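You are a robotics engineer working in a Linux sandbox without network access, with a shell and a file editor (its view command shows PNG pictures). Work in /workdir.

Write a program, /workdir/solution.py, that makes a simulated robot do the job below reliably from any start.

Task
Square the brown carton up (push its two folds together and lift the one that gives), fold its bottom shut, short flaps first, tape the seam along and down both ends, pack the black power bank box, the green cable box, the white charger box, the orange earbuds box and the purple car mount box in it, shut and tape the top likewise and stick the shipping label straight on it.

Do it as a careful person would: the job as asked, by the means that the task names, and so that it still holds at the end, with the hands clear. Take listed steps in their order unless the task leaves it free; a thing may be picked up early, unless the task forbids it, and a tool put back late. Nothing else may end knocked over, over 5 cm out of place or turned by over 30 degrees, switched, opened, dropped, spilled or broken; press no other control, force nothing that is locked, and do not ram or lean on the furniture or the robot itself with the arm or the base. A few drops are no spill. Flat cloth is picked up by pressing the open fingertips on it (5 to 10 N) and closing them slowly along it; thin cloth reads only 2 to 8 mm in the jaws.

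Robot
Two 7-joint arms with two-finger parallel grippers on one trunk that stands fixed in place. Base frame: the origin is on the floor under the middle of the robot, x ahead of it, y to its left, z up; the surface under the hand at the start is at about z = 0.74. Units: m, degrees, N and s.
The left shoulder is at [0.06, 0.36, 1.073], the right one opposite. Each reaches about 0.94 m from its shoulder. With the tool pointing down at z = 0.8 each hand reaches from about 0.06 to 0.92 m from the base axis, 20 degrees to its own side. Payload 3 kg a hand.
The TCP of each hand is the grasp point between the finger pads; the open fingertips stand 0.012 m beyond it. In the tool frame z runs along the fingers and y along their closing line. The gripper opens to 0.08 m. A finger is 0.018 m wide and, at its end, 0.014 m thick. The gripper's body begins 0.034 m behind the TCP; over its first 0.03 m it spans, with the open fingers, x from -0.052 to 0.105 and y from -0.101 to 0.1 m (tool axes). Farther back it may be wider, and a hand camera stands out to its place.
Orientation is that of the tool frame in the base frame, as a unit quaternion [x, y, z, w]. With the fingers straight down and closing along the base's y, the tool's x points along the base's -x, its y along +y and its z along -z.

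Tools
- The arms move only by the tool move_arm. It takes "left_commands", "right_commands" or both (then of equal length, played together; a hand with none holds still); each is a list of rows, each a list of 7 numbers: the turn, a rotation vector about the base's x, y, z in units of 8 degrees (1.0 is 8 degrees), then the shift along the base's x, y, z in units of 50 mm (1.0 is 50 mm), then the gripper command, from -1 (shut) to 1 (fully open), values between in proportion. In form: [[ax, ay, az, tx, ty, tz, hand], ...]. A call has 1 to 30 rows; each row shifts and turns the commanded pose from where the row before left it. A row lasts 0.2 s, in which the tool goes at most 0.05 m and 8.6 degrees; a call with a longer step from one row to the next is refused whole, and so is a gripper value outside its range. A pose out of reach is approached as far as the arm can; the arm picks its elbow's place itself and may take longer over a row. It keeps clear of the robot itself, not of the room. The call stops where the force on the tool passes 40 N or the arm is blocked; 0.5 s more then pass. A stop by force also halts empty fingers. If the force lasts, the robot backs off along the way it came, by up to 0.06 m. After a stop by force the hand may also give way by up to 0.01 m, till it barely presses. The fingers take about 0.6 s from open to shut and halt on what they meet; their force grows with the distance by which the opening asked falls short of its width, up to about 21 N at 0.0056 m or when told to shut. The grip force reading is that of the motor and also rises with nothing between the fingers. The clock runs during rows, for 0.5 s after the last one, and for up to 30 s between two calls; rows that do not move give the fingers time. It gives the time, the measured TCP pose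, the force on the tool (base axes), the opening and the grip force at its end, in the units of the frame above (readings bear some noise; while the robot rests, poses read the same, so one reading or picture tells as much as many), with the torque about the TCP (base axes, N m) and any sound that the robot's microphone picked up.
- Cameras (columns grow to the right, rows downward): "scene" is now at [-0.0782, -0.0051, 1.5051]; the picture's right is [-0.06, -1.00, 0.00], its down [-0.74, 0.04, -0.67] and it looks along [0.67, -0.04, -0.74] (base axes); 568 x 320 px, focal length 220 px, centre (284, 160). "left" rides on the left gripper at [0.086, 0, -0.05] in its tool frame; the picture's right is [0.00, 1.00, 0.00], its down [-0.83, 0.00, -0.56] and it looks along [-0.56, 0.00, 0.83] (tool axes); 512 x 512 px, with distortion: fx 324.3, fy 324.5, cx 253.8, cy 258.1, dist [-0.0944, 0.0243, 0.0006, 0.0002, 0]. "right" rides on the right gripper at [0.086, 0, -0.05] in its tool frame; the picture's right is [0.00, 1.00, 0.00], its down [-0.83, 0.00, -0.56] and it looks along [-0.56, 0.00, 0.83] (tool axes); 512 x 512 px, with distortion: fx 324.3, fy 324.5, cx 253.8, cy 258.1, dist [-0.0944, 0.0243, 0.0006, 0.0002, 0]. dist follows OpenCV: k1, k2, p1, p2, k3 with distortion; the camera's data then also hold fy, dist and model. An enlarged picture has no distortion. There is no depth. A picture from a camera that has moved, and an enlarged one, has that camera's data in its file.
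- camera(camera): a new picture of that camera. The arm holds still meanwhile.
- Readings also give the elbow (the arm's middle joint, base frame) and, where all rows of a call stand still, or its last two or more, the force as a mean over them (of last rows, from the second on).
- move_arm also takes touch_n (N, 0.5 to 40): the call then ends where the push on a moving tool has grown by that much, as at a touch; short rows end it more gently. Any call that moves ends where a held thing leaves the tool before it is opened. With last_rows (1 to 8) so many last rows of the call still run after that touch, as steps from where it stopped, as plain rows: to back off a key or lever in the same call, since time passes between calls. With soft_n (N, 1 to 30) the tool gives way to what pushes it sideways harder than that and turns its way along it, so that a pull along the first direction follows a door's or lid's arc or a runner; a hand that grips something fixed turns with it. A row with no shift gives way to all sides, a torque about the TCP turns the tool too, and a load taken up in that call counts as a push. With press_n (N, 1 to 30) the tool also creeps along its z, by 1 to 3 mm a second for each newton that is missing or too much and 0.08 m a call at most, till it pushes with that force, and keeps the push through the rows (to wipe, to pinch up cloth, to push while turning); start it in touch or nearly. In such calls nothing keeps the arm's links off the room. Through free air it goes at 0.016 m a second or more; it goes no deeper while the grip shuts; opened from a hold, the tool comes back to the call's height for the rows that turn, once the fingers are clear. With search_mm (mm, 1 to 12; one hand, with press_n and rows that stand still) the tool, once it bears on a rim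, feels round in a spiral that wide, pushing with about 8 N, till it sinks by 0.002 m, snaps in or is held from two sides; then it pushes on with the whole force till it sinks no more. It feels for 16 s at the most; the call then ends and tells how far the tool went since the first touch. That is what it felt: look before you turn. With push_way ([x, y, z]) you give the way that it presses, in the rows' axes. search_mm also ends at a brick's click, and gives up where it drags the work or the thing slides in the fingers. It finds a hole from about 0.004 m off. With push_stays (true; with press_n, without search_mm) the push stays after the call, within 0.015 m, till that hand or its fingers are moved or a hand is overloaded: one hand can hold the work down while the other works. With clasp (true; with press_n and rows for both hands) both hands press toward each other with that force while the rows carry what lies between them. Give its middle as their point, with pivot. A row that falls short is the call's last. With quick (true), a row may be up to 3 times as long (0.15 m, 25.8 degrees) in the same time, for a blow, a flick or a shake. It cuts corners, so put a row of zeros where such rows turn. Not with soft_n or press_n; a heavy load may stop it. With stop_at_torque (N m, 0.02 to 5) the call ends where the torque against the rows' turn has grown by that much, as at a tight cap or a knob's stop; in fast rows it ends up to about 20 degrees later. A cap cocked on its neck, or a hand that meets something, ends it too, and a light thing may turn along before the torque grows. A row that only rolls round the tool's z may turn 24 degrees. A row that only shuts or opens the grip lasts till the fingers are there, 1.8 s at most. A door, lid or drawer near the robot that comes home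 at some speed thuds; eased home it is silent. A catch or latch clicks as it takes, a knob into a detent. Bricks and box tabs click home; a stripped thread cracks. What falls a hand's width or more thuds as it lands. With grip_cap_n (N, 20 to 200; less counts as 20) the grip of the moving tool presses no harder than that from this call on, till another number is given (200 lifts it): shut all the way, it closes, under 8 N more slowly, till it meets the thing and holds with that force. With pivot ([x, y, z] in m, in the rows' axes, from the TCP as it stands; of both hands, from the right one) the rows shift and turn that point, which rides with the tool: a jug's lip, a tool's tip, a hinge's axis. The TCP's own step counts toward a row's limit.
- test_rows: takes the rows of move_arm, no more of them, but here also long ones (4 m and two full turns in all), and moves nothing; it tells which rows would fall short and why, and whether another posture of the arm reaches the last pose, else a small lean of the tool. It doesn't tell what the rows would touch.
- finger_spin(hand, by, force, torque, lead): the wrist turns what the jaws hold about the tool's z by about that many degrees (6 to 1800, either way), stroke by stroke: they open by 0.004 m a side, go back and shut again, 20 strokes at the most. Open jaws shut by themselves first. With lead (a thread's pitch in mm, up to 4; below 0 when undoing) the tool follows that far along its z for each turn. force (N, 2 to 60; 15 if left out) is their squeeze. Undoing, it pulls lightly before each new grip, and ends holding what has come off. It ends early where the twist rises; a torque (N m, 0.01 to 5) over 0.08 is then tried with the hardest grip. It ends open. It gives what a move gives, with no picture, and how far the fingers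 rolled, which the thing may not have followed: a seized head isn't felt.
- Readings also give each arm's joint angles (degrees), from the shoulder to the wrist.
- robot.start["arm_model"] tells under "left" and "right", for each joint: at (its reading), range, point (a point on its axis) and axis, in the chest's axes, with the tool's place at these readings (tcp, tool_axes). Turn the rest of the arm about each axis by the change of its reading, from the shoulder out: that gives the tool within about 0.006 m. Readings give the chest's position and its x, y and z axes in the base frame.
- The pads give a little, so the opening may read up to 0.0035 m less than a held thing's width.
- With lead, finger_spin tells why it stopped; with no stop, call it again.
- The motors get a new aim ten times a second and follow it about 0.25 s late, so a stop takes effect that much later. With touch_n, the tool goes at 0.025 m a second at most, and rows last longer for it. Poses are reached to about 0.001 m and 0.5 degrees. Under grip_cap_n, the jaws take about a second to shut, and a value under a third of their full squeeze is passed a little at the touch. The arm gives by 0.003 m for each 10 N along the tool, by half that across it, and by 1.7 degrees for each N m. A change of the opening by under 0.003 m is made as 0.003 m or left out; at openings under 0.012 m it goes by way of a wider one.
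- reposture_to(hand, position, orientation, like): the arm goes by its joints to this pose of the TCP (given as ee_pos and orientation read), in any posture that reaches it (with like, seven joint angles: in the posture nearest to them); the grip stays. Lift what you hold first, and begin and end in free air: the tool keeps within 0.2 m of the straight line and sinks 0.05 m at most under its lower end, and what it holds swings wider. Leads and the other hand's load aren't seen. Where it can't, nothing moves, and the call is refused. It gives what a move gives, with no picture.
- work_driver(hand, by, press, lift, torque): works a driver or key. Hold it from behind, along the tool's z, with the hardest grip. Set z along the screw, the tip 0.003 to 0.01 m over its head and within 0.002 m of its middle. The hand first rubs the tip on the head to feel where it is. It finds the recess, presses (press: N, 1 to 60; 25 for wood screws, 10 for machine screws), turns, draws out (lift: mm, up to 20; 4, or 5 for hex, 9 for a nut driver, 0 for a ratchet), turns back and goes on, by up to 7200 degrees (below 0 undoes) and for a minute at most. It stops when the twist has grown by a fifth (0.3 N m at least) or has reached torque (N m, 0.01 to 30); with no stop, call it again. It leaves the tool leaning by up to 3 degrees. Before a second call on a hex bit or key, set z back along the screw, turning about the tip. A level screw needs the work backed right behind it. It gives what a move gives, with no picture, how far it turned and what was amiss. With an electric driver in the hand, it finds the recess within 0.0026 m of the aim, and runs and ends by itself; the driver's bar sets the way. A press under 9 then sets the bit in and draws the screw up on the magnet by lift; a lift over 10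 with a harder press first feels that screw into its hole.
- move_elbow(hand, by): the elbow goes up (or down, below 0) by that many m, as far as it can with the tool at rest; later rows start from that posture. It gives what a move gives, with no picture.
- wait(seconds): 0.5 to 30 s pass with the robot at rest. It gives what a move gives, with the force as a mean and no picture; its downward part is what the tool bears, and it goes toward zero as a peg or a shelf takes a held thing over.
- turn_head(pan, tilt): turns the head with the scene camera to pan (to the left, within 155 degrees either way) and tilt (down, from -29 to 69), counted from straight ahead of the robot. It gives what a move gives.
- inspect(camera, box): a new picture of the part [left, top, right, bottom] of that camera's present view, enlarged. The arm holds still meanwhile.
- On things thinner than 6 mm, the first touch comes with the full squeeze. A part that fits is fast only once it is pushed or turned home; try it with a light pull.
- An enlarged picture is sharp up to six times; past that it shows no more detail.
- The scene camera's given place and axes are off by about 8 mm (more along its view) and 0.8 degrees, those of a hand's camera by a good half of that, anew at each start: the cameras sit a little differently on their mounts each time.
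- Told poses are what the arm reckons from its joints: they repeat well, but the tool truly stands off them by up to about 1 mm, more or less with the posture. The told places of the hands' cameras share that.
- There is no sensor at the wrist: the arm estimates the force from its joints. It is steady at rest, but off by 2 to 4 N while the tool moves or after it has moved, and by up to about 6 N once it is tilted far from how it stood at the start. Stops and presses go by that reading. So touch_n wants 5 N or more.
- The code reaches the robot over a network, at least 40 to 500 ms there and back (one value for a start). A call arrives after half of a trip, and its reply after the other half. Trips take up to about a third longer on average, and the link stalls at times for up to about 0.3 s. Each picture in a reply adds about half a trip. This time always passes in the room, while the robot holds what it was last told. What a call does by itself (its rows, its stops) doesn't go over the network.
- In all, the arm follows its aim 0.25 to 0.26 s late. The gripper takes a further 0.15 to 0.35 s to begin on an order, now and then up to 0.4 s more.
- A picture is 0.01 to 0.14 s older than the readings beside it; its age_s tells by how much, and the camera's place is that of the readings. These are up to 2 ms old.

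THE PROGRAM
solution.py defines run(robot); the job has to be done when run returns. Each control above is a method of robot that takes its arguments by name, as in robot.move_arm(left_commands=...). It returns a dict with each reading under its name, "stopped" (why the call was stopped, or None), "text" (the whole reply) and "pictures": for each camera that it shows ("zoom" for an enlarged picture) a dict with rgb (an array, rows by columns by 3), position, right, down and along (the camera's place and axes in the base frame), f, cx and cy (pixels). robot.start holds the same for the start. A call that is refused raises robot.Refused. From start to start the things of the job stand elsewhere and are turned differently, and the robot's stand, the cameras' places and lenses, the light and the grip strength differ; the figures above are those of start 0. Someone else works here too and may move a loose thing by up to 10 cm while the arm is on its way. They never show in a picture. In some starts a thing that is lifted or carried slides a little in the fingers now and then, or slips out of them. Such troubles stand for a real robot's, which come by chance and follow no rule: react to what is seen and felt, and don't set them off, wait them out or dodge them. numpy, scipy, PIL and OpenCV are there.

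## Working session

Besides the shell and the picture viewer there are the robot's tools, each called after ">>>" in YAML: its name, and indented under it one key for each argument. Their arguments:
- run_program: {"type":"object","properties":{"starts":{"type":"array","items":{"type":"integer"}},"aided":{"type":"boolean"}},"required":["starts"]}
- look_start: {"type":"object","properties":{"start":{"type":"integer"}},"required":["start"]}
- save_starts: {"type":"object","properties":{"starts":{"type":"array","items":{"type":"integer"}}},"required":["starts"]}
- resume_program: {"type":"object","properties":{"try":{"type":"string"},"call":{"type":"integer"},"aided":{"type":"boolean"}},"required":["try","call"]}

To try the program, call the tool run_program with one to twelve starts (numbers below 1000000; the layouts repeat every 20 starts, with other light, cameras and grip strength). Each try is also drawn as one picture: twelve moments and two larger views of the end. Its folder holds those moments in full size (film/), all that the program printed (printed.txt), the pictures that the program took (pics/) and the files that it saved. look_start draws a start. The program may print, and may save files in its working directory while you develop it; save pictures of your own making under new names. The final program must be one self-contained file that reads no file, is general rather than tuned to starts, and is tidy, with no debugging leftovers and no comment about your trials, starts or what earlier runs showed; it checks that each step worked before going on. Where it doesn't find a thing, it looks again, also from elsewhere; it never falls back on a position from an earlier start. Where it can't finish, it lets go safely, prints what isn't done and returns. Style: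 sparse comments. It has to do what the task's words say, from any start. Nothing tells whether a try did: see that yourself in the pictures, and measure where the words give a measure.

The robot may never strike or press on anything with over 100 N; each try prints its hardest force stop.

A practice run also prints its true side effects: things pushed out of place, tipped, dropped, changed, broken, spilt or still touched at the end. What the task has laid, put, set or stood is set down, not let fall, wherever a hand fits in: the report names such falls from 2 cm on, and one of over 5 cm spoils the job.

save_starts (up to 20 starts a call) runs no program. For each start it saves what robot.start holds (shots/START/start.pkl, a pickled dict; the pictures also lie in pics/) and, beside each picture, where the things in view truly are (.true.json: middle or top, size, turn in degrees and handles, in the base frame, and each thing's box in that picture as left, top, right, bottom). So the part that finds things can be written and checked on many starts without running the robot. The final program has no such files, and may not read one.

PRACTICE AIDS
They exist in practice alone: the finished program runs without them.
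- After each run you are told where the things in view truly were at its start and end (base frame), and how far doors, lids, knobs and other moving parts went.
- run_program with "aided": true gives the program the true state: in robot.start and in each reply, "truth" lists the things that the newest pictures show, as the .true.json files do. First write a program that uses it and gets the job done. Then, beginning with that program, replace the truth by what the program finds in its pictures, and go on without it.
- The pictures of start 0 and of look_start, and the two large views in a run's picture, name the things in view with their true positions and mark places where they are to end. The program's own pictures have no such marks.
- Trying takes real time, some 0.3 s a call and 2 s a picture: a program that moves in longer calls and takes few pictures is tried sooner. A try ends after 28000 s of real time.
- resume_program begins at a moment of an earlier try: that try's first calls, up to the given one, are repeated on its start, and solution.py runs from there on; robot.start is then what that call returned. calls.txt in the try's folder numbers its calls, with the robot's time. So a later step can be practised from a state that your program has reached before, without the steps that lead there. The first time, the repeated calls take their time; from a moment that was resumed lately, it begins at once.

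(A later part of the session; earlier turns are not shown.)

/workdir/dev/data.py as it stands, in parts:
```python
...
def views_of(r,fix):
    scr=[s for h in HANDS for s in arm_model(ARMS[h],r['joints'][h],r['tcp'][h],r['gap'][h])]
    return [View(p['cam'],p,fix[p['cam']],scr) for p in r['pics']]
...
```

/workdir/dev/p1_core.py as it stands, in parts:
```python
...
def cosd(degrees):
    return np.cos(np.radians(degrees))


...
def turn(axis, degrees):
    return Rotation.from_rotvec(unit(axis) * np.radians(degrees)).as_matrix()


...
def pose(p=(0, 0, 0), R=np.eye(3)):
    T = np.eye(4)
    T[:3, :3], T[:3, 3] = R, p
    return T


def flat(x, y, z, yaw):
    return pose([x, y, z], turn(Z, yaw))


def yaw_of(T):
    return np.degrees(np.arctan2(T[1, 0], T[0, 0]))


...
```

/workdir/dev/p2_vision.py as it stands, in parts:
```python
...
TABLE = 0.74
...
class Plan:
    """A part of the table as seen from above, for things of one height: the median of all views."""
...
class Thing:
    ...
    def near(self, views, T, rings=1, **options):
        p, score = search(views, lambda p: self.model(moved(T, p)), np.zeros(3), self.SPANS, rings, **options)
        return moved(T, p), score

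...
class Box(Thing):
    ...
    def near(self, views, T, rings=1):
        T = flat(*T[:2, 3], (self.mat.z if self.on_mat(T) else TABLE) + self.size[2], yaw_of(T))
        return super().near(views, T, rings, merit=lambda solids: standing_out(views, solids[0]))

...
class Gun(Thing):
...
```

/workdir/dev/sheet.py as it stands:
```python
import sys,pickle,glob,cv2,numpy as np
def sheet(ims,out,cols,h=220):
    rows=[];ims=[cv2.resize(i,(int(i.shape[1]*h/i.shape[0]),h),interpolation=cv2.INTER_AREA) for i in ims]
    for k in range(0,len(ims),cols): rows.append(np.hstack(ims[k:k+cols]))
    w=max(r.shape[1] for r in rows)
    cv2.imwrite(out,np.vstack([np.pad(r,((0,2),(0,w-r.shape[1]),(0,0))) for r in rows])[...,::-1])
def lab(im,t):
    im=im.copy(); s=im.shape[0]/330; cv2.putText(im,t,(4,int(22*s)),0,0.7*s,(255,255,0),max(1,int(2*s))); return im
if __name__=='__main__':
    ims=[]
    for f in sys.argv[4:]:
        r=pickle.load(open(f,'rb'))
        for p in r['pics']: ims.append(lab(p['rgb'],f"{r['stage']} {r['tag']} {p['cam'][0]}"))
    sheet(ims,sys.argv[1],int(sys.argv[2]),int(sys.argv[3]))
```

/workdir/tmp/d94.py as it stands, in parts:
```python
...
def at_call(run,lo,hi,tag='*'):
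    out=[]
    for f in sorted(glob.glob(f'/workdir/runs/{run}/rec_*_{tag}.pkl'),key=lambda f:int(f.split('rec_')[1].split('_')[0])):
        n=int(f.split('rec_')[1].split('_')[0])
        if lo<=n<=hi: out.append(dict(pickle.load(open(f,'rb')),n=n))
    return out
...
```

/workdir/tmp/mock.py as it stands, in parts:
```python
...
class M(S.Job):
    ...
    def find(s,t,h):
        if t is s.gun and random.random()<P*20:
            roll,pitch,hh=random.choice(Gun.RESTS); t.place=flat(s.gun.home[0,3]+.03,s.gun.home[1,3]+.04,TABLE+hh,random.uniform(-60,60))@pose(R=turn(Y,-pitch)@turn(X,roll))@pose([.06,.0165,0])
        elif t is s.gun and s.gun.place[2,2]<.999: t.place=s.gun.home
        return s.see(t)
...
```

```bash
cd /workdir; sed -n 80,135p runs/097_start182/log.txt | cut -c1-200; echo; sed -n 86,136p runs/097_start184/log.txt | cut -c1-200
```

```text
   saw tape [0.63,-0.235] 10 s0.75 err [0,0] 0.3 t0 
   gun [0.63, -0.235, 0.769] 10 roll 0 0.75 ([0.63, -0.235, 0.769], [[0.541, -0.268, 0.769]], 0)
#95 t188 seize:1004 | r [0.601,-0.258,0.82] e[0,0,0] 0d F[-0.7,0.0,0.2] g55.1 
#96 t191 feel:280 | r [0.601,-0.258,0.77] e[0,-1,0] 0d F[-0.7,-0.3,2.4] g55.1 
   still tape [0.63,-0.235] 10 s0.75 err [0,0] 0.3 t0 
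#99 t193 seize:1008 | r [0.601,-0.257,0.773] e[1,0,3] 1d F[-3.5,-0.3,8.2] g23.2 N37.0 
   extra {'stopped': 'stopped in row 5 (right hand): the held thing left the tool; the commanded pose is now the measured one'}
#100 t195 lift_gun:1261 | r [0.601,-0.257,0.826] e[0,0,-24] 3d F[0.3,-1.0,0.2] g0.0 q[-10,29,21,119,-19,45,14] 
   !! take_gun Stuck('stopped in row 5 (right hand): the held thing left the tool; the commanded pose is now the measured one') 
===== start_over  #100 05:16:33
#101 t197 feel:280 | r [0.606,-0.255,0.856] e[0,0,0] 0d F[0.4,1.5,1.3] g0.0 
#102 t200 park:263 | r [0.42,-0.38,1.13] e[0,0,0] 0d F[-0.1,-0.4,-0.7] g0.0 q[-18,-37,13,144,8,72,-10] 
#103 t202 park:263 | r [0.42,-0.38,1.13] e[0,0,0] 0d F[-0.2,0.2,-0.4] g0.0 q[-18,-37,12,144,8,72,-11] 
   saw tape [0.628,-0.241] 11 s0.79 err [1,-2] -0.1 t0 
   gun [0.628, -0.241, 0.769] 11 roll 0 0.79 ([0.627, -0.239, 0.769], [[0.538, -0.274, 0.769]], 0)
   carton [0.568,0.02] -10.4 flaps [88,83,83,90] looks 3 err [-2,0] -0.4 true [88,87,90,90] 
===== take_gun  #108 05:16:57
#109 t204 park:263 | r [0.42,-0.38,1.13] e[0,0,0] 0d F[-0.2,0.0,-0.5] g0.0 q[-18,-37,13,144,8,72,-10] 
#110 t208 seize:1000 | r [0.599,-0.263,0.848] e[0,0,1] 0d F[1.6,0.2,1.5] g55.1 q[-12,26,25,119,-27,50,21] 
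   saw tape [0.628,-0.239] 11 s0.74 err [1,0] -0.0 t0 
   gun [0.628, -0.239, 0.769] 11 roll 0 0.74 ([0.627, -0.239, 0.769], [[0.538, -0.274, 0.769]], 0)
#113 t210 seize:1004 | r [0.598,-0.262,0.82] e[0,0,0] 0d F[0.4,0.0,1.6] g55.1 
#114 t212 feel:280 | r [0.599,-0.261,0.77] e[1,0,0] 0d F[-1.1,-1.5,2.9] g55.1 
   still tape [0.628,-0.239] 11 s0.74 err [1,0] -0.0 t0 
#117 t215 seize:1008 | r [0.599,-0.261,0.772] e[0,0,2] 1d F[-1.9,-0.7,6.4] g23.2 N37.2 
#118 t217 lift_gun:1261 | r [0.598,-0.262,0.85] e[0,-1,0] 0d F[-1.0,-0.7,-3.5] g21.9 
#119 t223 carry:1211 | r [0.649,-0.212,0.966] e[0,0,0] 0d F[-1.9,-1.4,-1.8] g21.9 N36.7 q[-53,27,65,128,121,24,8] 
   held [-41.8, -16.5, 1.1] -17.3 true [-42.3, -17.3, 0.7] -17.3
   !! DRILL slip right [ 0.832 -0.171  0.982] 0.0
#124 t229 carry:1211 | r [0.832,-0.171,0.982] e[0,1,0] 0d F[1.2,-1.1,3.6] g0.0 N28.5 q[-33,66,53,81,78,54,86] 
   !! take_gun Stuck('drill') 
===== start_over  #124 05:17:55
#125 t231 feel:280 | r [0.82,-0.198,0.976] e[-1,0,0] 0d F[0.5,-0.6,3.9] g0.0 
#126 t238 park:263 | r [0.42,-0.38,1.128] e[0,-1,-1] 0d F[0.6,1.1,1.8] g0.0 q[-48,-45,36,143,25,78,-27] 
#127 repose right [-12, -36, 8, 144, 5, 72, -8] [-13, -36, 8, 144, 5, 72, -8] None
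#128 t241 park:263 | r [0.42,-0.38,1.13] e[0,0,0] 0d F[-0.5,0.3,-0.1] g0.0 q[-13,-36,8,144,5,72,-8] 
   saw tape [0.628,-0.239] 11 s0.45 
#132 t246 scan:852 | r [0.42,-0.38,1.13] e[0,0,0] 0d F[0.0,0.0,0.0] g0.0 
#133 t248 tour:808 | r [0.38,-0.45,1.151] e[0,-1,1] 0d F[0.5,0.2,1.3] g0.0 q[-16,-42,0,145,0,77,-16] 
#136 t252 tour:808 | r [0.55,-0.299,1.08] e[0,1,0] 0d F[0.7,0.4,0.3] g0.0 q[2,-6,14,125,-25,70,-64] 
#138 t256 tour:808 | r [0.5,-0.301,1.08] e[0,-1,0] 0d F[0.6,-1.2,0.7] g0.0 q[1,-24,4,145,15,48,-50] 
#140 t260 tour:808 | r [0.52,-0.3,1.08] e[-1,0,0] 0d F[0.8,0.4,-1.4] g0.0 q[-4,0,10,114,2,90,6] 
   gun [0.628, -0.239, 0.769] 11 roll 0 0.41 None
   !! start_over Stuck('the tape gun is not in sight') 
===== start_over  #141 05:18:53
#142 t269 feel:280 | r [0.532,-0.3,1.108] e[0,0,0] 0d F[-0.5,-0.1,-0.7] g0.0 
#143 t271 park:263 | r [0.42,-0.38,1.13] e[0,0,0] 1d F[-1.6,-0.5,0.4] g0.0 q[-9,-36,5,144,3,72,-6] 
#144 t272 park:263 | r [0.42,-0.379,1.131] e[0,1,1] 0d F[0.3,-0.1,-0.5] g0.0 q[-9,-36,5,144,3,72,-6] 
   saw tape [0.628,-0.239] 11 s0.50 
#148 t278 scan:852 | r [0.42,-0.379,1.131] e[0,0,0] 0d F[-0.1,0.1,0.2] g0.0 
#149 t279 tour:808 | r [0.38,-0.451,1.15] e[0,-1,0] 0d F[-0.3,0.4,1.1] g0.0 q[-13,-42,-2,145,-2,77,-14] 
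#152 t284 tour:808 | r [0.551,-0.3,1.08] e[1,1,0] 0d F[1.6,1.6,0.7] g0.0 q[5,-6,10,125,-25,70,-65] 
#154 t288 tour:808 | r [0.501,-0.299,1.08] e[1,1,0] 0d F[-0.8,-0.9,-1.2] g0.0 q[4,-24,1,145,14,48,-48] 
#156 t292 tour:808 | r [0.52,-0.3,1.08] e[0,0,0] 0d F[0.0,-2.4,-0.5] g0.0 q[-1,1,7,114,2,90,6] 
   gun [0.628, -0.239, 0.769] 11 roll 0 0.41 None
   !! start_over Stuck('the tape gun is not in sight') 

#100 t203 seize:1008 | r [0.65,-0.256,0.772] e[1,1,2] 0d F[-1.4,0.5,6.6] g23.1 N33.0 
#101 t205 lift_gun:1261 | r [0.65,-0.257,0.849] e[0,0,-1] 0d F[0.6,-0.9,-3.5] g22.0 
#102 t211 carry:1211 | r [0.649,-0.211,0.965] e[1,0,0] 0d F[-1.1,-2.9,-7.1] g22.0 N32.9 q[-45,21,56,128,121,29,13] 
   held [-43.2, -16.5, 3.7] -8.8 true [-43.6, -16.6, 1.8] -8.8
   !! DRILL slip right [ 0.703 -0.203  0.969] 0.0
#107 t216 carry:1211 | r [0.703,-0.203,0.969] e[-161,-28,-14] 47d F[1.1,0.3,6.8] g0.0 N25.4 q[-45,35,54,120,115,39,24] 
   !! take_gun Stuck('drill') 
===== start_over  #107 05:17:44
#108 t218 feel:280 | r [0.684,-0.224,0.973] e[1,1,0] 0d F[1.4,0.9,6.8] g0.0 
#109 t224 park:263 | r [0.42,-0.38,1.13] e[1,0,0] 0d F[0.7,0.8,7.7] g0.0 q[-56,-50,41,142,30,81,-32] 
#110 repose right [-12, -36, 8, 144, 5, 72, -7] [-12, -36, 8, 144, 5, 72, -8] None
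#111 t227 park:263 | r [0.42,-0.38,1.13] e[0,0,0] 0d F[0.5,0.1,-0.1] g0.0 q[-12,-36,8,144,4,72,-7] 
   saw tape [0.721,-0.199] -142 s0.68 !! moved 0.056 178
   gun [0.721, -0.199, 0.768] -142 roll 180 0.68 None
   carton [0.601,0.021] -10.0 flaps [90,89,98,45] looks 3 err [-3,-1] -0.0 true [90,90,90,90] 
===== take_gun  #117 05:18:21
#118 t235 park:263 | r [0.42,-0.38,1.13] e[0,0,0] 0d F[-0.3,0.4,0.1] g0.0 q[-12,-36,8,144,5,72,-8] 
#120 t244 seize:1000 | r [0.785,-0.17,0.842] e[0,0,-1] 1d F[0.8,-0.2,-0.3] g78.4 q[3,56,17,68,-16,61,-197] 
   saw tape [0.72,-0.2] -143 s0.65 err [-1,0] 0.0 t176 
   gun [0.72, -0.2, 0.768] -143 roll 180 0.65 ([0.721, -0.2, 0.767], [[0.805, -0.157, 0.761]], 176)
#124 t250 seize:1004 | r [0.784,-0.172,0.814] e[0,0,1] 0d F[1.0,-0.5,1.3] g78.4 
#125 t253 feel:280 | r [0.784,-0.173,0.763] e[0,-1,0] 0d F[0.8,-0.3,1.0] g78.4 
   still tape [0.72,-0.2] -143 s0.65 err [-1,0] 0.0 t176 !! no
#128 t255 seize:1013 | r [0.784,-0.173,0.841] e[0,-1,0] 0d F[1.2,0.0,-0.5] g78.4 
#129 t258 seize:1000 | r [0.784,-0.172,0.841] e[0,0,0] 0d F[0.7,0.1,0.5] g78.4 q[4,56,16,67,-15,63,-196] 
   saw tape [0.721,-0.199] -143 s0.65 err [0,1] -0.0 t176 
   gun [0.721, -0.199, 0.767] -143 roll 180 0.65 ([0.721, -0.2, 0.767], [[0.805, -0.157, 0.761]], 176)
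#133 t264 seize:1004 | r [0.785,-0.172,0.812] e[-1,0,0] 0d F[0.8,-1.6,-1.0] g78.4 
#134 t267 feel:280 | r [0.785,-0.171,0.763] e[-1,0,0] 0d F[-0.3,-0.4,0.8] g78.4 
#135 t269 seize:1008 | r [0.785,-0.172,0.762] e[0,0,0] 0d F[-0.6,-1.9,0.7] g22.0 N33.2 
===== right_gun  #135 05:19:19
#136 t272 right_gun:1248 | r [0.786,-0.172,0.951] e[0,0,1] 1d F[0.1,-1.0,-4.8] g22.0 q[3,49,19,64,-15,73,-196] 
#137 t276 right_gun:1248 | r [0.55,-0.38,1.03] e[0,-1,0] 0d F[0.3,0.6,-0.1] g22.0 q[-103,20,105,129,-22,63,-202] 
#139 t284 right_gun:1248 | r [0.55,-0.38,1.03] e[0,-1,0] 0d F[-0.4,1.3,-1.8] g22.0 q[-66,35,44,116,55,101,-46] 
#140 t287 right_gun:1248 | r [0.606,-0.216,0.98] e[-1,1,0] 0d F[0.0,-3.2,0.7] g22.0 q[-49,44,46,114,63,83,-49] 
   extra {'stopped': "stopped in row 8 (right hand): the force on the tool changed by as much as was asked; the commanded pose now lies on the row's line, as far along as t"}
#141 t292 feel:280 | r [0.606,-0.217,0.904] e[0,-1,38] 0d F[0.0,2.2,-0.5] g22.0 q[-46,54,42,110,58,80,-53] 
#142 t294 right_gun:1251 | r [0.606,-0.216,0.904] e[0,1,1] 0d F[0.5,1.6,4.7] g78.0 
   extra {'stopped': "stopped in row 2 (right hand): the force on the tool changed by as much as was asked; the commanded pose now lies on the row's line, as far along as t"}
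#143 t296 feel:280 | r [0.604,-0.219,0.906] e[-10,66,13] 1d F[0.0,1.0,3.8] g78.0 q[-46,54,42,109,58,82,-53] 
#144 t301 park:263 | r [0.42,-0.379,1.13] e[0,1,0] 0d F[0.3,2.7,4.4] g78.0 q[-52,-48,39,142,28,80,-30] 
#145 repose right [-12, -36, 8, 144, 5, 72, -8] [-12, -36, 8, 144, 5, 72, -8] None
   saw tape [0.679,-0.235] 10 s0.36 err [17,-44] -20.6 t90 
#149 t308 scan:852 | r [0.421,-0.379,1.13] e[0,0,0] 0d F[0.1,0.1,0.1] g78.0 
#150 t310 tour:808 | r [0.379,-0.45,1.15] e[-1,0,0] 0d F[-0.2,1.7,1.3] g78.0 q[-16,-42,0,145,0,77,-16] 
#153 t315 tour:808 | r [0.55,-0.3,1.08] e[0,0,0] 0d F[0.6,0.9,1.6] g78.0 q[2,-6,13,124,-24,70,-65] 
#155 t319 tour:808 | r [0.5,-0.3,1.08] e[0,0,0] 1d F[-0.5,-2.2,-2.9] g78.0 q[1,-24,4,146,15,48,-49] 
#157 t323 tour:808 | r [0.52,-0.301,1.08] e[0,-1,0] 0d F[-0.1,2.9,0.6] g78.0 q[-4,1,10,113,3,90,6] 
   gun [0.679, -0.235, 0.769] 10 roll 0 0.33 None
   !! take_gun Stuck('the tape gun is not in sight') 
===== start_over  #158 05:21:23
```

```bash
cd /workdir; sed -n 157,225p runs/097_start183/log.txt | cut -c1-200; cat tmp/d94.py; cat tmp/gr.py; cat dev/data.py
```

```text
   !! drill holds the gun
===== stow_gun  #176 05:20:56
   !! DRILL slip right [ 0.728 -0.29   0.948] 0.0
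#179 t358 carry:1211 | r [0.728,-0.29,0.948] e[161,106,89] 138d F[1.0,-0.4,4.9] g0.0 N32.9 q[-37,44,35,96,52,66,72] 
#180 t360 feel:280 | r [0.726,-0.318,0.959] e[0,0,0] 0d F[0.6,-0.2,5.2] g0.0 
#181 t365 park:263 | r [0.42,-0.38,1.13] e[0,0,0] 1d F[1.4,-0.6,4.7] g0.0 q[-38,-41,28,143,19,76,-21] 
#182 repose right [-13, -36, 8, 144, 5, 72, -8] [-13, -36, 8, 144, 5, 72, -8] None
   saw tape [0.6,-0.376] 15 s0.39 
#186 t372 scan:852 | r [0.42,-0.38,1.13] e[0,0,0] 0d F[0.0,0.0,0.1] g0.0 
#187 t374 tour:808 | r [0.38,-0.449,1.15] e[0,1,0] 0d F[1.0,-1.2,-1.4] g0.0 q[-16,-42,0,145,0,77,-16] 
#190 t379 tour:808 | r [0.55,-0.3,1.08] e[0,0,0] 0d F[-0.1,0.2,0.1] g0.0 q[1,-6,14,124,-24,70,-65] 
#192 t383 tour:808 | r [0.5,-0.3,1.08] e[0,0,0] 0d F[0.7,-0.1,0.2] g0.0 q[1,-24,4,145,15,48,-49] 
#194 t387 tour:808 | r [0.521,-0.3,1.08] e[1,0,0] 0d F[0.4,0.7,1.1] g0.0 q[-4,1,10,113,2,90,6] 
   gun [0.623, -0.211, 0.769] -111 roll 0 0.72 None
   extra {'stopped': 'stopped in row 22 (right hand): the force on the tool passed its limit at 40 N (the readings are from after the stop); the commanded pose is now the m'}
#196 t394 seize:1000 | r [0.621,-0.179,0.923] e[0,0,67] 1d F[-2.0,0.0,3.0] g55.6 q[4,18,9,120,36,44,99] 
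#197 t396 feel:280 | r [0.621,-0.193,0.949] e[-1,0,0] 0d F[-1.3,1.3,-0.4] g55.2 
#198 t402 park:263 | r [0.42,-0.381,1.13] e[0,-1,0] 1d F[-0.4,-0.3,-0.7] g55.2 q[2,-36,-5,144,-2,72,-1] 
   saw tape [0.624,-0.212] -111 s0.65 
   gun [0.624, -0.212, 0.769] -111 roll 0 0.65 None
   extra {'stopped': 'stopped in row 22 (right hand): the force on the tool passed its limit at 40 N (the readings are from after the stop); the commanded pose is now the m'}
#202 t412 seize:1000 | r [0.62,-0.179,0.923] e[0,0,68] 1d F[-1.3,0.8,3.1] g55.6 q[5,18,8,120,38,44,98] 
#203 t414 feel:280 | r [0.621,-0.193,0.949] e[0,0,-1] 0d F[0.0,1.7,-1.3] g55.2 
#204 t419 park:263 | r [0.42,-0.38,1.13] e[0,0,0] 0d F[0.8,-0.2,-0.1] g55.2 q[3,-36,-5,144,-3,72,0] 
#205 repose right [-12, -36, 8, 144, 5, 72, -7] [-13, -36, 8, 144, 5, 72, -8] None
   saw tape [0.624,-0.212] -111 s0.66 
   gun [0.624, -0.212, 0.769] -111 roll 0 0.66 None
   extra {'stopped': 'stopped in row 22 (right hand): the force on the tool passed its limit at 40 N (the readings are from after the stop); the commanded pose is now the m'}
#209 t431 seize:1000 | r [0.622,-0.18,0.923] e[2,0,67] 1d F[-1.2,-0.8,2.7] g55.4 q[-7,19,21,120,32,42,103] 
#210 t436 park:263 | r [0.421,-0.38,1.13] e[1,0,0] 0d F[-0.7,0.3,-0.6] g55.2 q[-8,-36,4,144,2,72,-5] 
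   !! drill end tape [0.624,-0.212] -111 s0.66 [  0.162 125.071]
===== take_gun  #210 05:23:50
#211 t438 park:263 | r [0.42,-0.38,1.13] e[0,0,0] 0d F[0.3,-0.3,0.2] g55.2 q[-8,-36,4,144,2,72,-5] 
   extra {'stopped': 'stopped in row 22 (right hand): the force on the tool passed its limit at 40 N (the readings are from after the stop); the commanded pose is now the m'}
#212 t443 seize:1000 | r [0.622,-0.18,0.923] e[2,0,67] 1d F[-1.5,-0.5,2.3] g55.4 q[-3,18,16,120,34,43,100] 
   !! take_gun Stuck('stopped in row 22 (right hand): the force on the tool passed its limit at 40 N (the readings are from after the stop); the commanded pose is now the measured one') 
===== start_over  #212 05:24:04
#213 t445 feel:280 | r [0.624,-0.194,0.949] e[0,0,0] 0d F[-0.2,0.3,0.0] g55.2 
#214 t450 park:263 | r [0.42,-0.38,1.13] e[0,1,0] 0d F[-1.1,-0.2,0.1] g55.2 q[-3,-36,0,144,0,72,-3] 
#215 t452 park:263 | r [0.42,-0.38,1.13] e[0,0,1] 0d F[-0.4,0.5,0.0] g55.2 q[-3,-36,0,144,0,72,-3] 
   saw tape [0.624,-0.212] -111 s0.66 
   gun [0.624, -0.212, 0.769] -111 roll 0 0.66 None
   carton [0.519,-0.073] -9.7 flaps [85,83,86,79] looks 3 err [-3,1] 0.3 true [83,81,90,90] 
===== step_back  #221 05:24:40
#222 t461 feel:280 | l [0.452,-0.07,0.98] e[2,-1,10] 0d F[-0.8,0.1,-0.5] g20.0 
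#223 t463 feel:280 | r [0.42,-0.38,1.161] e[0,0,0] 0d F[1.0,-0.4,-0.4] g55.2 
#224 t466 park:263 | l [0.422,0.378,1.14] e[2,-2,10] 0d F[-0.8,2.0,-0.2] g20.0 q[1,-36,-3,142,-2,73,-1] | r [0.42,-0.38,1.13] e[0,0,0] 0d F[1.2,-0.6,0.6] g55.2 q[-3,-36,0,144,0,72,-3] 
   carton [0.52,-0.074] -10.1 flaps [53,52,88,87] looks 3 err [-3,0] -0.1 true [53,53,89,89] 
===== fold_longs  #227 05:25:00
#228 t473 fold_longs:1162 | l [0.55,0.094,1.05] e[0,0,1] 0d F[-0.6,-0.5,0.8] g80.0 q[23,3,5,118,0,59,-71] | r [0.582,-0.216,1.024] e[1,0,1] 0d F[0.3,0.8,-1.3] g0.0 q[24,-1,-17,131,52,50,-108] 
#229 t475 fold_longs:1170 | r [0.598,-0.117,1.003] e[0,0,0] 0d F[-0.7,-0.5,0.3] g0.0 q[29,7,-11,126,57,43,-104] 
#230 t478 fold_longs:1171 | r [0.602,-0.108,0.933] e[1,0,5] 0d F[-0.5,1.7,12.7] g0.0 
#231 t483 fold_longs:1172 | l [0.472,0.056,1.008] e[0,0,0] 0d F[1.3,0.4,0.6] g0.0 q[27,-2,10,130,1,51,26] 
#232 t485 fold_longs:1173 | l [0.455,-0.043,1.008] e[0,0,0] 0d F[-0.1,-0.6,-0.7] g0.0 q[32,7,14,120,-2,54,37] 
   carton [0.52,-0.071] -9.4 flaps [52,92,90,90] looks 3 err [-3,0] 0.6 true [52,90,90,90] 
#236 t491 fold_longs:1176 | l [0.451,-0.06,0.932] e[0,0,1] 0d F[0.0,-0.2,2.9] g0.0 
#237 t492 fold_longs:1177 | l [0.451,-0.06,0.932] e[0,0,1] 0d F[0.0,-1.2,3.4] g19.8 
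#238 t494 bear:285 | l [0.451,-0.06,0.931] e[0,0,1] 0d F[-2.5,-0.9,6.3] g19.8 
#239 t495 bear:291 | l [0.451,-0.06,0.931] e[0,0,2] 0d F[-2.7,-0.6,7.2] g19.8 
#240 t496 bear:291 | l [0.451,-0.06,0.931] e[0,-1,3] 0d F[-3.4,-0.2,9.0] g19.8 
#241 t498 fold_longs:1180 | r [0.575,-0.257,1.018] e[0,0,0] 0d F[-0.6,2.3,0.4] g0.0 q[14,0,-16,133,63,59,-122] 
   carton [0.52,-0.069] -9.4 flaps [90,89,87,85] looks 3 err [-3,0] 0.6 true [90,90,90,90] 
===== take_gun  #244 05:26:09
#245 t504 park:263 | r [0.421,-0.379,1.13] e[1,1,0] 0d F[1.7,-1.6,0.4] g0.0 q[-9,-36,5,144,3,72,-6] 
   extra {'stopped': 'stopped in row 22 (right hand): the force on the tool passed its limit at 41 N (the readings are from after the stop); the commanded pose is now the m'}
#246 t510 seize:1000 | r [0.624,-0.179,0.92] e[3,1,65] 1d F[-1.8,-1.5,4.3] g55.2 q[-5,19,18,120,34,42,100] 
   !! take_gun Stuck('stopped in row 22 (right hand): the force on the tool passed its limit at 41 N (the readings are from after the stop); the commanded pose is now the measured one') 
===== start_over  #246 05:26:30
#247 t512 feel:280 | r [0.624,-0.193,0.945] e[-1,0,-2] 0d F[-1.1,-1.5,-0.9] g55.0 
import sys; sys.path.insert(0,'/workdir/dev')
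from data import *
def at_call(run,lo,hi,tag='*'):
    out=[]
    for f in sorted(glob.glob(f'/workdir/runs/{run}/rec_*_{tag}.pkl'),key=lambda f:int(f.split('rec_')[1].split('_')[0])):
        n=int(f.split('rec_')[1].split('_')[0])
        if lo<=n<=hi: out.append(dict(pickle.load(open(f,'rb')),n=n))
    return out
def pics(run,lo,hi,cams='lrs'):
    return [lab(p['rgb'],f"{run[-3:]} {r['n']} {p['cam'][0]}") for r in at_call(run,lo,hi) for p in r['pics'] if p['cam'][0] in cams]
if __name__=='__main__':
    ims=[]
    for a in sys.argv[4:]:
        s,lo,hi,*c=a.split(':'); ims+=pics(s if '_' in s else '094_start'+s,int(lo),int(hi),*c)
    print(len(ims)); sheet(ims,sys.argv[1],int(sys.argv[2]),int(sys.argv[3]))
import sys; sys.path.insert(0,'/workdir/dev')
from data import *
from p3_job import *
import re
def job_of(run,n):
    fs=sorted(glob.glob(f'/workdir/runs/{run}/rec_*_is_still_there.pkl')+glob.glob(f'/workdir/runs/{run}/rec_*_see.pkl'),key=lambda f:int(f.split('rec_')[1].split('_')[0]))
    r=[pickle.load(open(f,'rb')) for f in fs if int(f.split('rec_')[1].split('_')[0])>=n][0]
    ck=sorted(glob.glob(f'/workdir/runs/{run}/ck_*.pkl'),key=lambda f:int(f.split('ck_')[1][:-4]))
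    d,places=pickle.load(open(ck[0],'rb'))
    j=Job.__new__(Job); j.__dict__.update(d); j.arms=ARMS; j.K=r['guess']
    j.gun=Gun(); j.gun.home=places[2]; j.gun.place=r['places']['tape gun']
    j.label=Thing('label','white',(0.076,0.114,0),0,0); j.label.place=places[3]
    j.tcp=lambda h:r['tcp'][h]; j.gap=lambda h:r['gap'][h]
    j.held,j.droop=np.array([-0.033,-0.0165,0.001]),-9
    return j
def check(j,name):
    G=j.gun.place; t=time.process_time(); g=j.hold_gun(G); t=time.process_time()-t; arm=ARMS['right']
    rel=inv(G)@g
    print(name,'G',G[:3,3].round(3),round(yaw_of(G)),Gun.roll(G),'pitch',round(np.degrees(np.arcsin(G[2,0]))),'| grasp',rel[:3,3].round(3),'z',g[:3,2].round(2),'room %.3f'%j.room(g,.078,fallen_gun_model(G)),arm.reaches(g),arm.posture(g).round().astype(int),'%.1fs'%t)
    out=[]
    j.go=lambda right,**k:out.append(right); j.cmd={'right':g}
    j.feel=lambda h,T,f:out.append(T); j.grip=j.park=lambda *a,**k:0
    spots=[]; old=j.roomiest
    j.roomiest=lambda *a:(spots.append(old(*a)),spots[-1])[1]
    t=time.process_time(); j.right_gun(G,g); t=time.process_time()-t
    s=spots[0]; Gs=s@inv(rel); D=inv(j.gun.home)@Gs
    print('     spot',s[:3,3].round(3),'gun off',D[:3,3].round(3),round(yaw_of(D)),'low %.3f'%(pieces_of(fallen_gun_model(Gs))[...,2].min()-TABLE),'room %.3f'%j.room(s,.078),arm.posture(s).round().astype(int),[int(arm.reaches(T)) for T in out[:4]+[s]],[int(arm.posture(T)[6]) for T in out[:4]],'%.1fs'%t)
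if __name__=='__main__':
  for s,n in ((166,274),(167,280),(168,216),(169,221),(171,226),(172,243),(173,235)):
    check(job_of(f'096_start{s}',n),s)
import sys,pickle,glob,os,time; sys.path.insert(0,'/workdir/dev')
from p2_vision import *
from sheet import sheet,lab
np.set_printoptions(precision=4,suppress=True,linewidth=200)
RUNS=sorted(d for d in glob.glob('/workdir/runs/0[89]*_start*')+glob.glob('/workdir/runs/1*_start*') if len(glob.glob(d+'/rec_*survey.pkl'))>=8)
def recs(run,tag): return [dict(pickle.load(open(f,'rb')),file=f) for f in sorted(glob.glob(f'{run}/rec_*_{tag}.pkl'))]
def fix_of(run):
    f=run+'/fix.pkl'
    if not os.path.exists(f): pickle.dump(calibrate([View(p['cam'],p) for r in recs(run,'survey') for p in r['pics']]),open(f,'wb'))
    return pickle.load(open(f,'rb'))
_s0=pickle.load(open('/workdir/shots/0/start.pkl','rb'))
ARMS={h:Arm(_s0['arm_model'][h],pose(_s0['chest position'],np.array(_s0['chest axes']).T)) for h in HANDS}
def views_of(r,fix):
    scr=[s for h in HANDS for s in arm_model(ARMS[h],r['joints'][h],r['tcp'][h],r['gap'][h])]
    return [View(p['cam'],p,fix[p['cam']],scr) for p in r['pics']]
def draw(v,solids,col=(0,255,0),im=None,up=2,screens=()):
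    im=cv2.resize(v.rgb,None,fx=up,fy=up,interpolation=cv2.INTER_CUBIC) if im is None else im
    e=pieces_of(solids); ok=~hidden(v.origin,e.mean(1),solids+v.screens+list(screens)); px=v.pixels(e[ok])
    for a,b in px[v.shows(px,-50).all(1)]:
        a,b=a+.15*(b-a),b+.15*(a-b)
        cv2.line(im,tuple((((a+.5)*up-.5)*16).astype(int)),tuple((((b+.5)*up-.5)*16).astype(int)),col,1,cv2.LINE_AA,4)
    return im
def err(A,B):
    D=inv(B)@A; return np.r_[D[:2,3]*1000,yaw_of(D)].round(1)
def show(log): return np.clip(np.exp(np.nan_to_num(log))-12,0,255).astype(np.uint8)
def survey_of(run):
    fix=fix_of(run); R=recs(run,'survey'); t={}
    for r in R: t.update(r['truth'])
    return [v for r in R for v in views_of(r,fix)],t
def tag(run): return run[-11:].split('/')[-1].replace('_start','.')
def true_carton(r):
    seen,old=r['truth'],r['guess']; z=old[2,3]; flaps=[np.nan]*4; K=None; shear=np.nan
    if 'brown carton inside' in seen:
        t=seen['brown carton inside']; K=flat(*t['top'][:2],z,(t['yaw']+90)%180-90)
    elif 'brown carton' in seen:
        t=seen['brown carton']; F=flat(*t['centre'][:2],z,(t['yaw']+90)%180-90); K=F@pose([0,-0.076*np.sign((inv(old)@F)[1,3]),0])
    if K is None: return None,flaps
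    for n,f in seen.items():
        if n.endswith('flap'):
            c=at(inv(K),f.get('centre',f.get('top')))
            if ('bottom' in n)==(z>0.88): flaps[(0 if c[1]>0 else 1) if 'back' in n or 'front' in n else (2 if c[0]<0 else 3)]=f['now']
    return K,flaps
```

```bash
cd /workdir/tmp; python3 d94.py o1.png 4 380 097_start182:129:141:rs 097_start184:146:158:rs; ls ../runs/097_start182/ | head -60 | tr '\n' ' '; ls ../runs/097_start182/film
```

```text
12
calls.txt ck_21.pkl ck_59.pkl film film.png log.txt pics printed.txt rec_001_tour.pkl rec_003_survey.pkl rec_004_survey.pkl rec_005_survey.pkl rec_007_tour.pkl rec_010_tour.pkl rec_013_tour.pkl rec_016_tour.pkl rec_019_tour.pkl rec_022_see.pkl rec_029_see.pkl rec_046_see_tube.pkl rec_056_see_carton.pkl rec_068_see_carton.pkl rec_079_see_carton.pkl rec_086_see_carton.pkl rec_092_see.pkl rec_096_is_still_there.pkl rec_103_see.pkl rec_105_see_carton.pkl rec_110_see.pkl rec_114_is_still_there.pkl rec_119_see_held_gun.pkl rec_128_see.pkl rec_130_see.pkl rec_133_tour.pkl rec_134_scan.pkl rec_136_tour.pkl rec_138_tour.pkl rec_140_tour.pkl rec_144_see.pkl rec_146_see.pkl rec_149_tour.pkl rec_150_scan.pkl rec_152_tour.pkl rec_154_tour.pkl rec_156_tour.pkl solution.py 00_0s.png
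01_25s.png
02_66s.png
03_84s.png
04_108s.png
05_128s.png
06_150s.png
07_170s.png
08_201s.png
09_239s.png
10_269s.png
11_309s.png
```

View /workdir/tmp/o1.png

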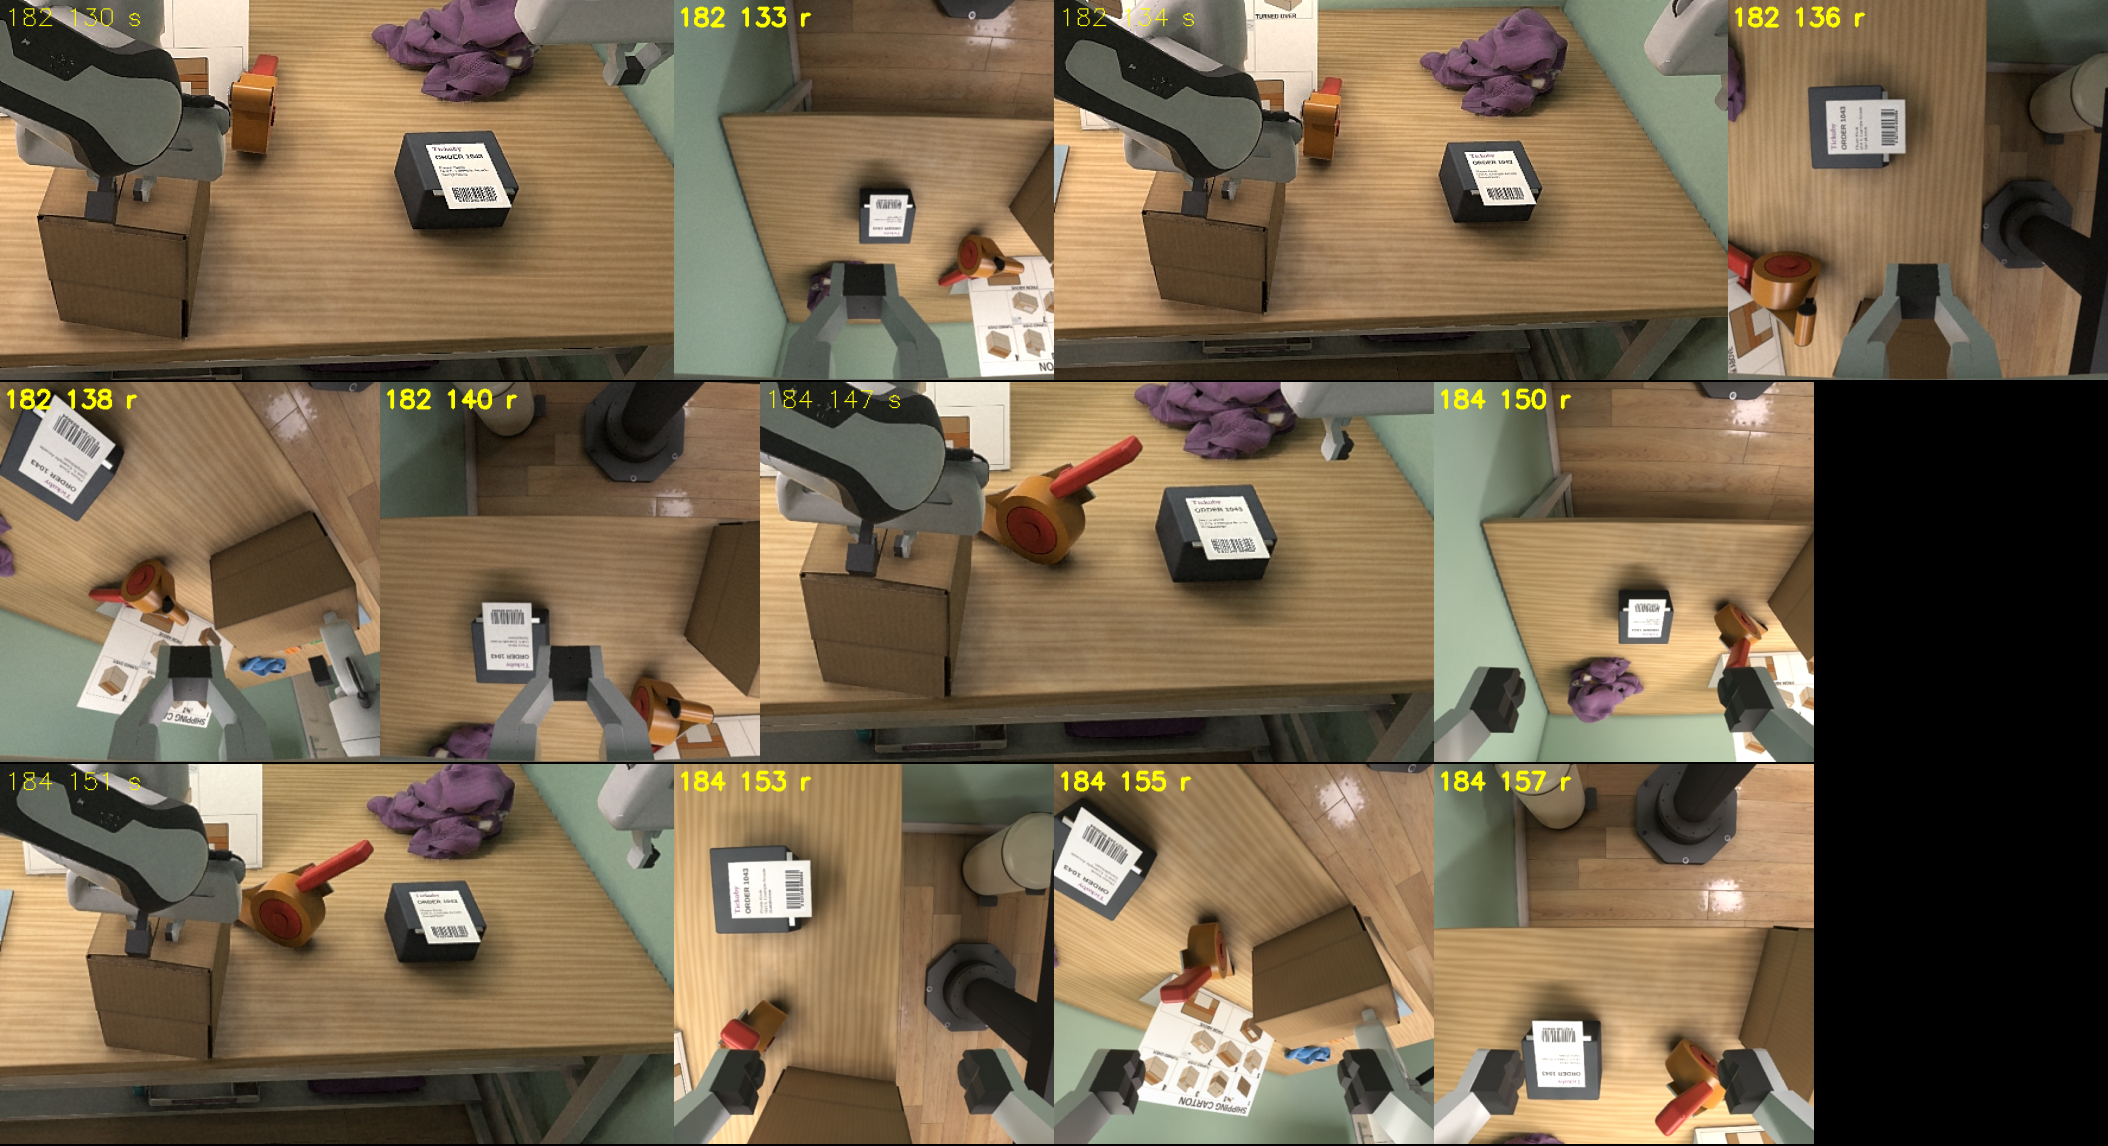

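```bash
cd /workdir/tmp; cat > gs.py <<'E'
import sys; sys.path.insert(0,'/workdir/dev')
from data import *
from d94 import at_call
def scan_views(run,lo,hi):
    R=at_call(run,lo,hi); fix=R[0]['fix']
    return [v for r in R for v in views_of(r,fix)],R
def rp(T): return np.r_[T[:3,3].round(3),round(yaw_of(T)),round(np.degrees(np.arcsin(T[2,0]))),round(np.degrees(np.arctan2(T[2,1],T[2,2])))]
if __name__=='__main__':
  for run,lo,hi,edge in (('097_start182',133,141,.43),('097_start184',150,158,.48)):
    views,R=scan_views(run,lo,hi); g=Gun()
    print(run,[r['truth'].get('tape gun') for r in R])
    xs,ys=(edge-.08,edge+.5),(-.8,.3)
    for roll,pitch,height in g.RESTS:
        guesses = Plan(views, TABLE + height + 0.016, xs, ys).find((0.025, 0.13 * cosd(pitch)), g.yaws, g.colour)
        rest = pose(-0.016 * Z, turn(Y, -pitch) @ turn(X, roll)) @ pose([0.088, 0.0165, 0])
        print(roll,pitch,[(T[:2,3].round(2).tolist(),round(yaw_of(T))) for T in guesses])
        b=max((g.near(views, T @ flat(0, 0, 0, yaw) @ rest, 0) for T in guesses for yaw in (0, 180)), key=lambda f: f[1])
        print('    ',rp(b[0]),round(b[1],2))
E
time python3 gs.py
```

```text
097_start182 [None, None, None, None, None]
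0 0 [([0.89, -0.15], -70), ([0.88, -0.16], -45), ([0.67, -0.34], 0)]
     [  0.845  -0.06    0.769 114.      0.      0.   ] 0.4
180 0 [([0.89, -0.15], -70), ([0.88, -0.16], -45), ([0.92, -0.16], 0)]
     [  0.871  -0.046   0.768 113.      0.    177.   ] 0.3
90 7 [([0.9, -0.15], -70), ([0.93, -0.16], 0), ([0.68, -0.34], 0)]
     [  0.874  -0.059   0.787 100.     10.     86.   ] 0.31
-90 21 [([0.88, -0.16], -45), ([0.89, -0.17], -65), ([0.88, -0.15], -75)]
     [  0.867  -0.055   0.782 100.     21.    -93.   ] 0.3
-90 -50 [([0.69, -0.24], 85), ([0.69, -0.24], -90), ([0.69, -0.25], -50)]
     [  0.723  -0.199   0.829  80.    -53.    -94.   ] 0.14
-90 -25 [([0.74, -0.21], -70), ([0.73, -0.22], -50), ([0.7, -0.14], 80)]
     [  0.724  -0.127   0.815 116.    -20.    -88.   ] 0.15
-90 0 [([0.8, -0.18], -45), ([0.81, -0.18], -65), ([0.83, -0.18], -85)]
     [  0.768  -0.085   0.801 119.      0.    -84.   ] 0.28
097_start184 [None, None, None, None, None]
0 0 [([0.9, -0.09], -85), ([0.9, -0.08], 85), ([0.9, -0.06], -90)]
     [ 0.887  0.01   0.769 92.     0.     0.   ] 0.33
180 0 [([0.91, -0.08], 85), ([0.91, -0.08], -90), ([0.91, -0.1], 75)]
     [  0.941   0.004   0.764  84.      3.    177.   ] 0.26
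90 7 [([0.92, -0.07], 85), ([0.92, -0.08], -90), ([0.88, -0.12], 30)]
     [ 0.914  0.005  0.785 87.     5.    89.   ] 0.28
-90 21 [([0.86, -0.11], 10), ([0.9, -0.08], 85), ([0.9, -0.08], -90)]
     [  0.963  -0.11    0.791  15.     17.    -89.   ] 0.25
-90 -50 [([0.67, -0.23], -40), ([0.67, -0.23], -20), ([0.68, -0.22], -65)]
     [  0.655  -0.181   0.824 128.    -48.    -89.   ] 0.12
-90 -25 [([0.66, -0.22], 5), ([0.71, -0.22], 0), ([0.67, -0.19], -35)]
     [  0.734  -0.191   0.817   7.    -28.    -92.   ] 0.17
-90 0 [([0.66, -0.35], 0), ([0.94, -0.53], -70), ([0.76, -0.18], 45)]
     [  0.954  -0.596   0.807 -74.      1.    -90.   ] 0.22
real	0m12.763s
user	0m18.408s
sys	0m0.274s
```

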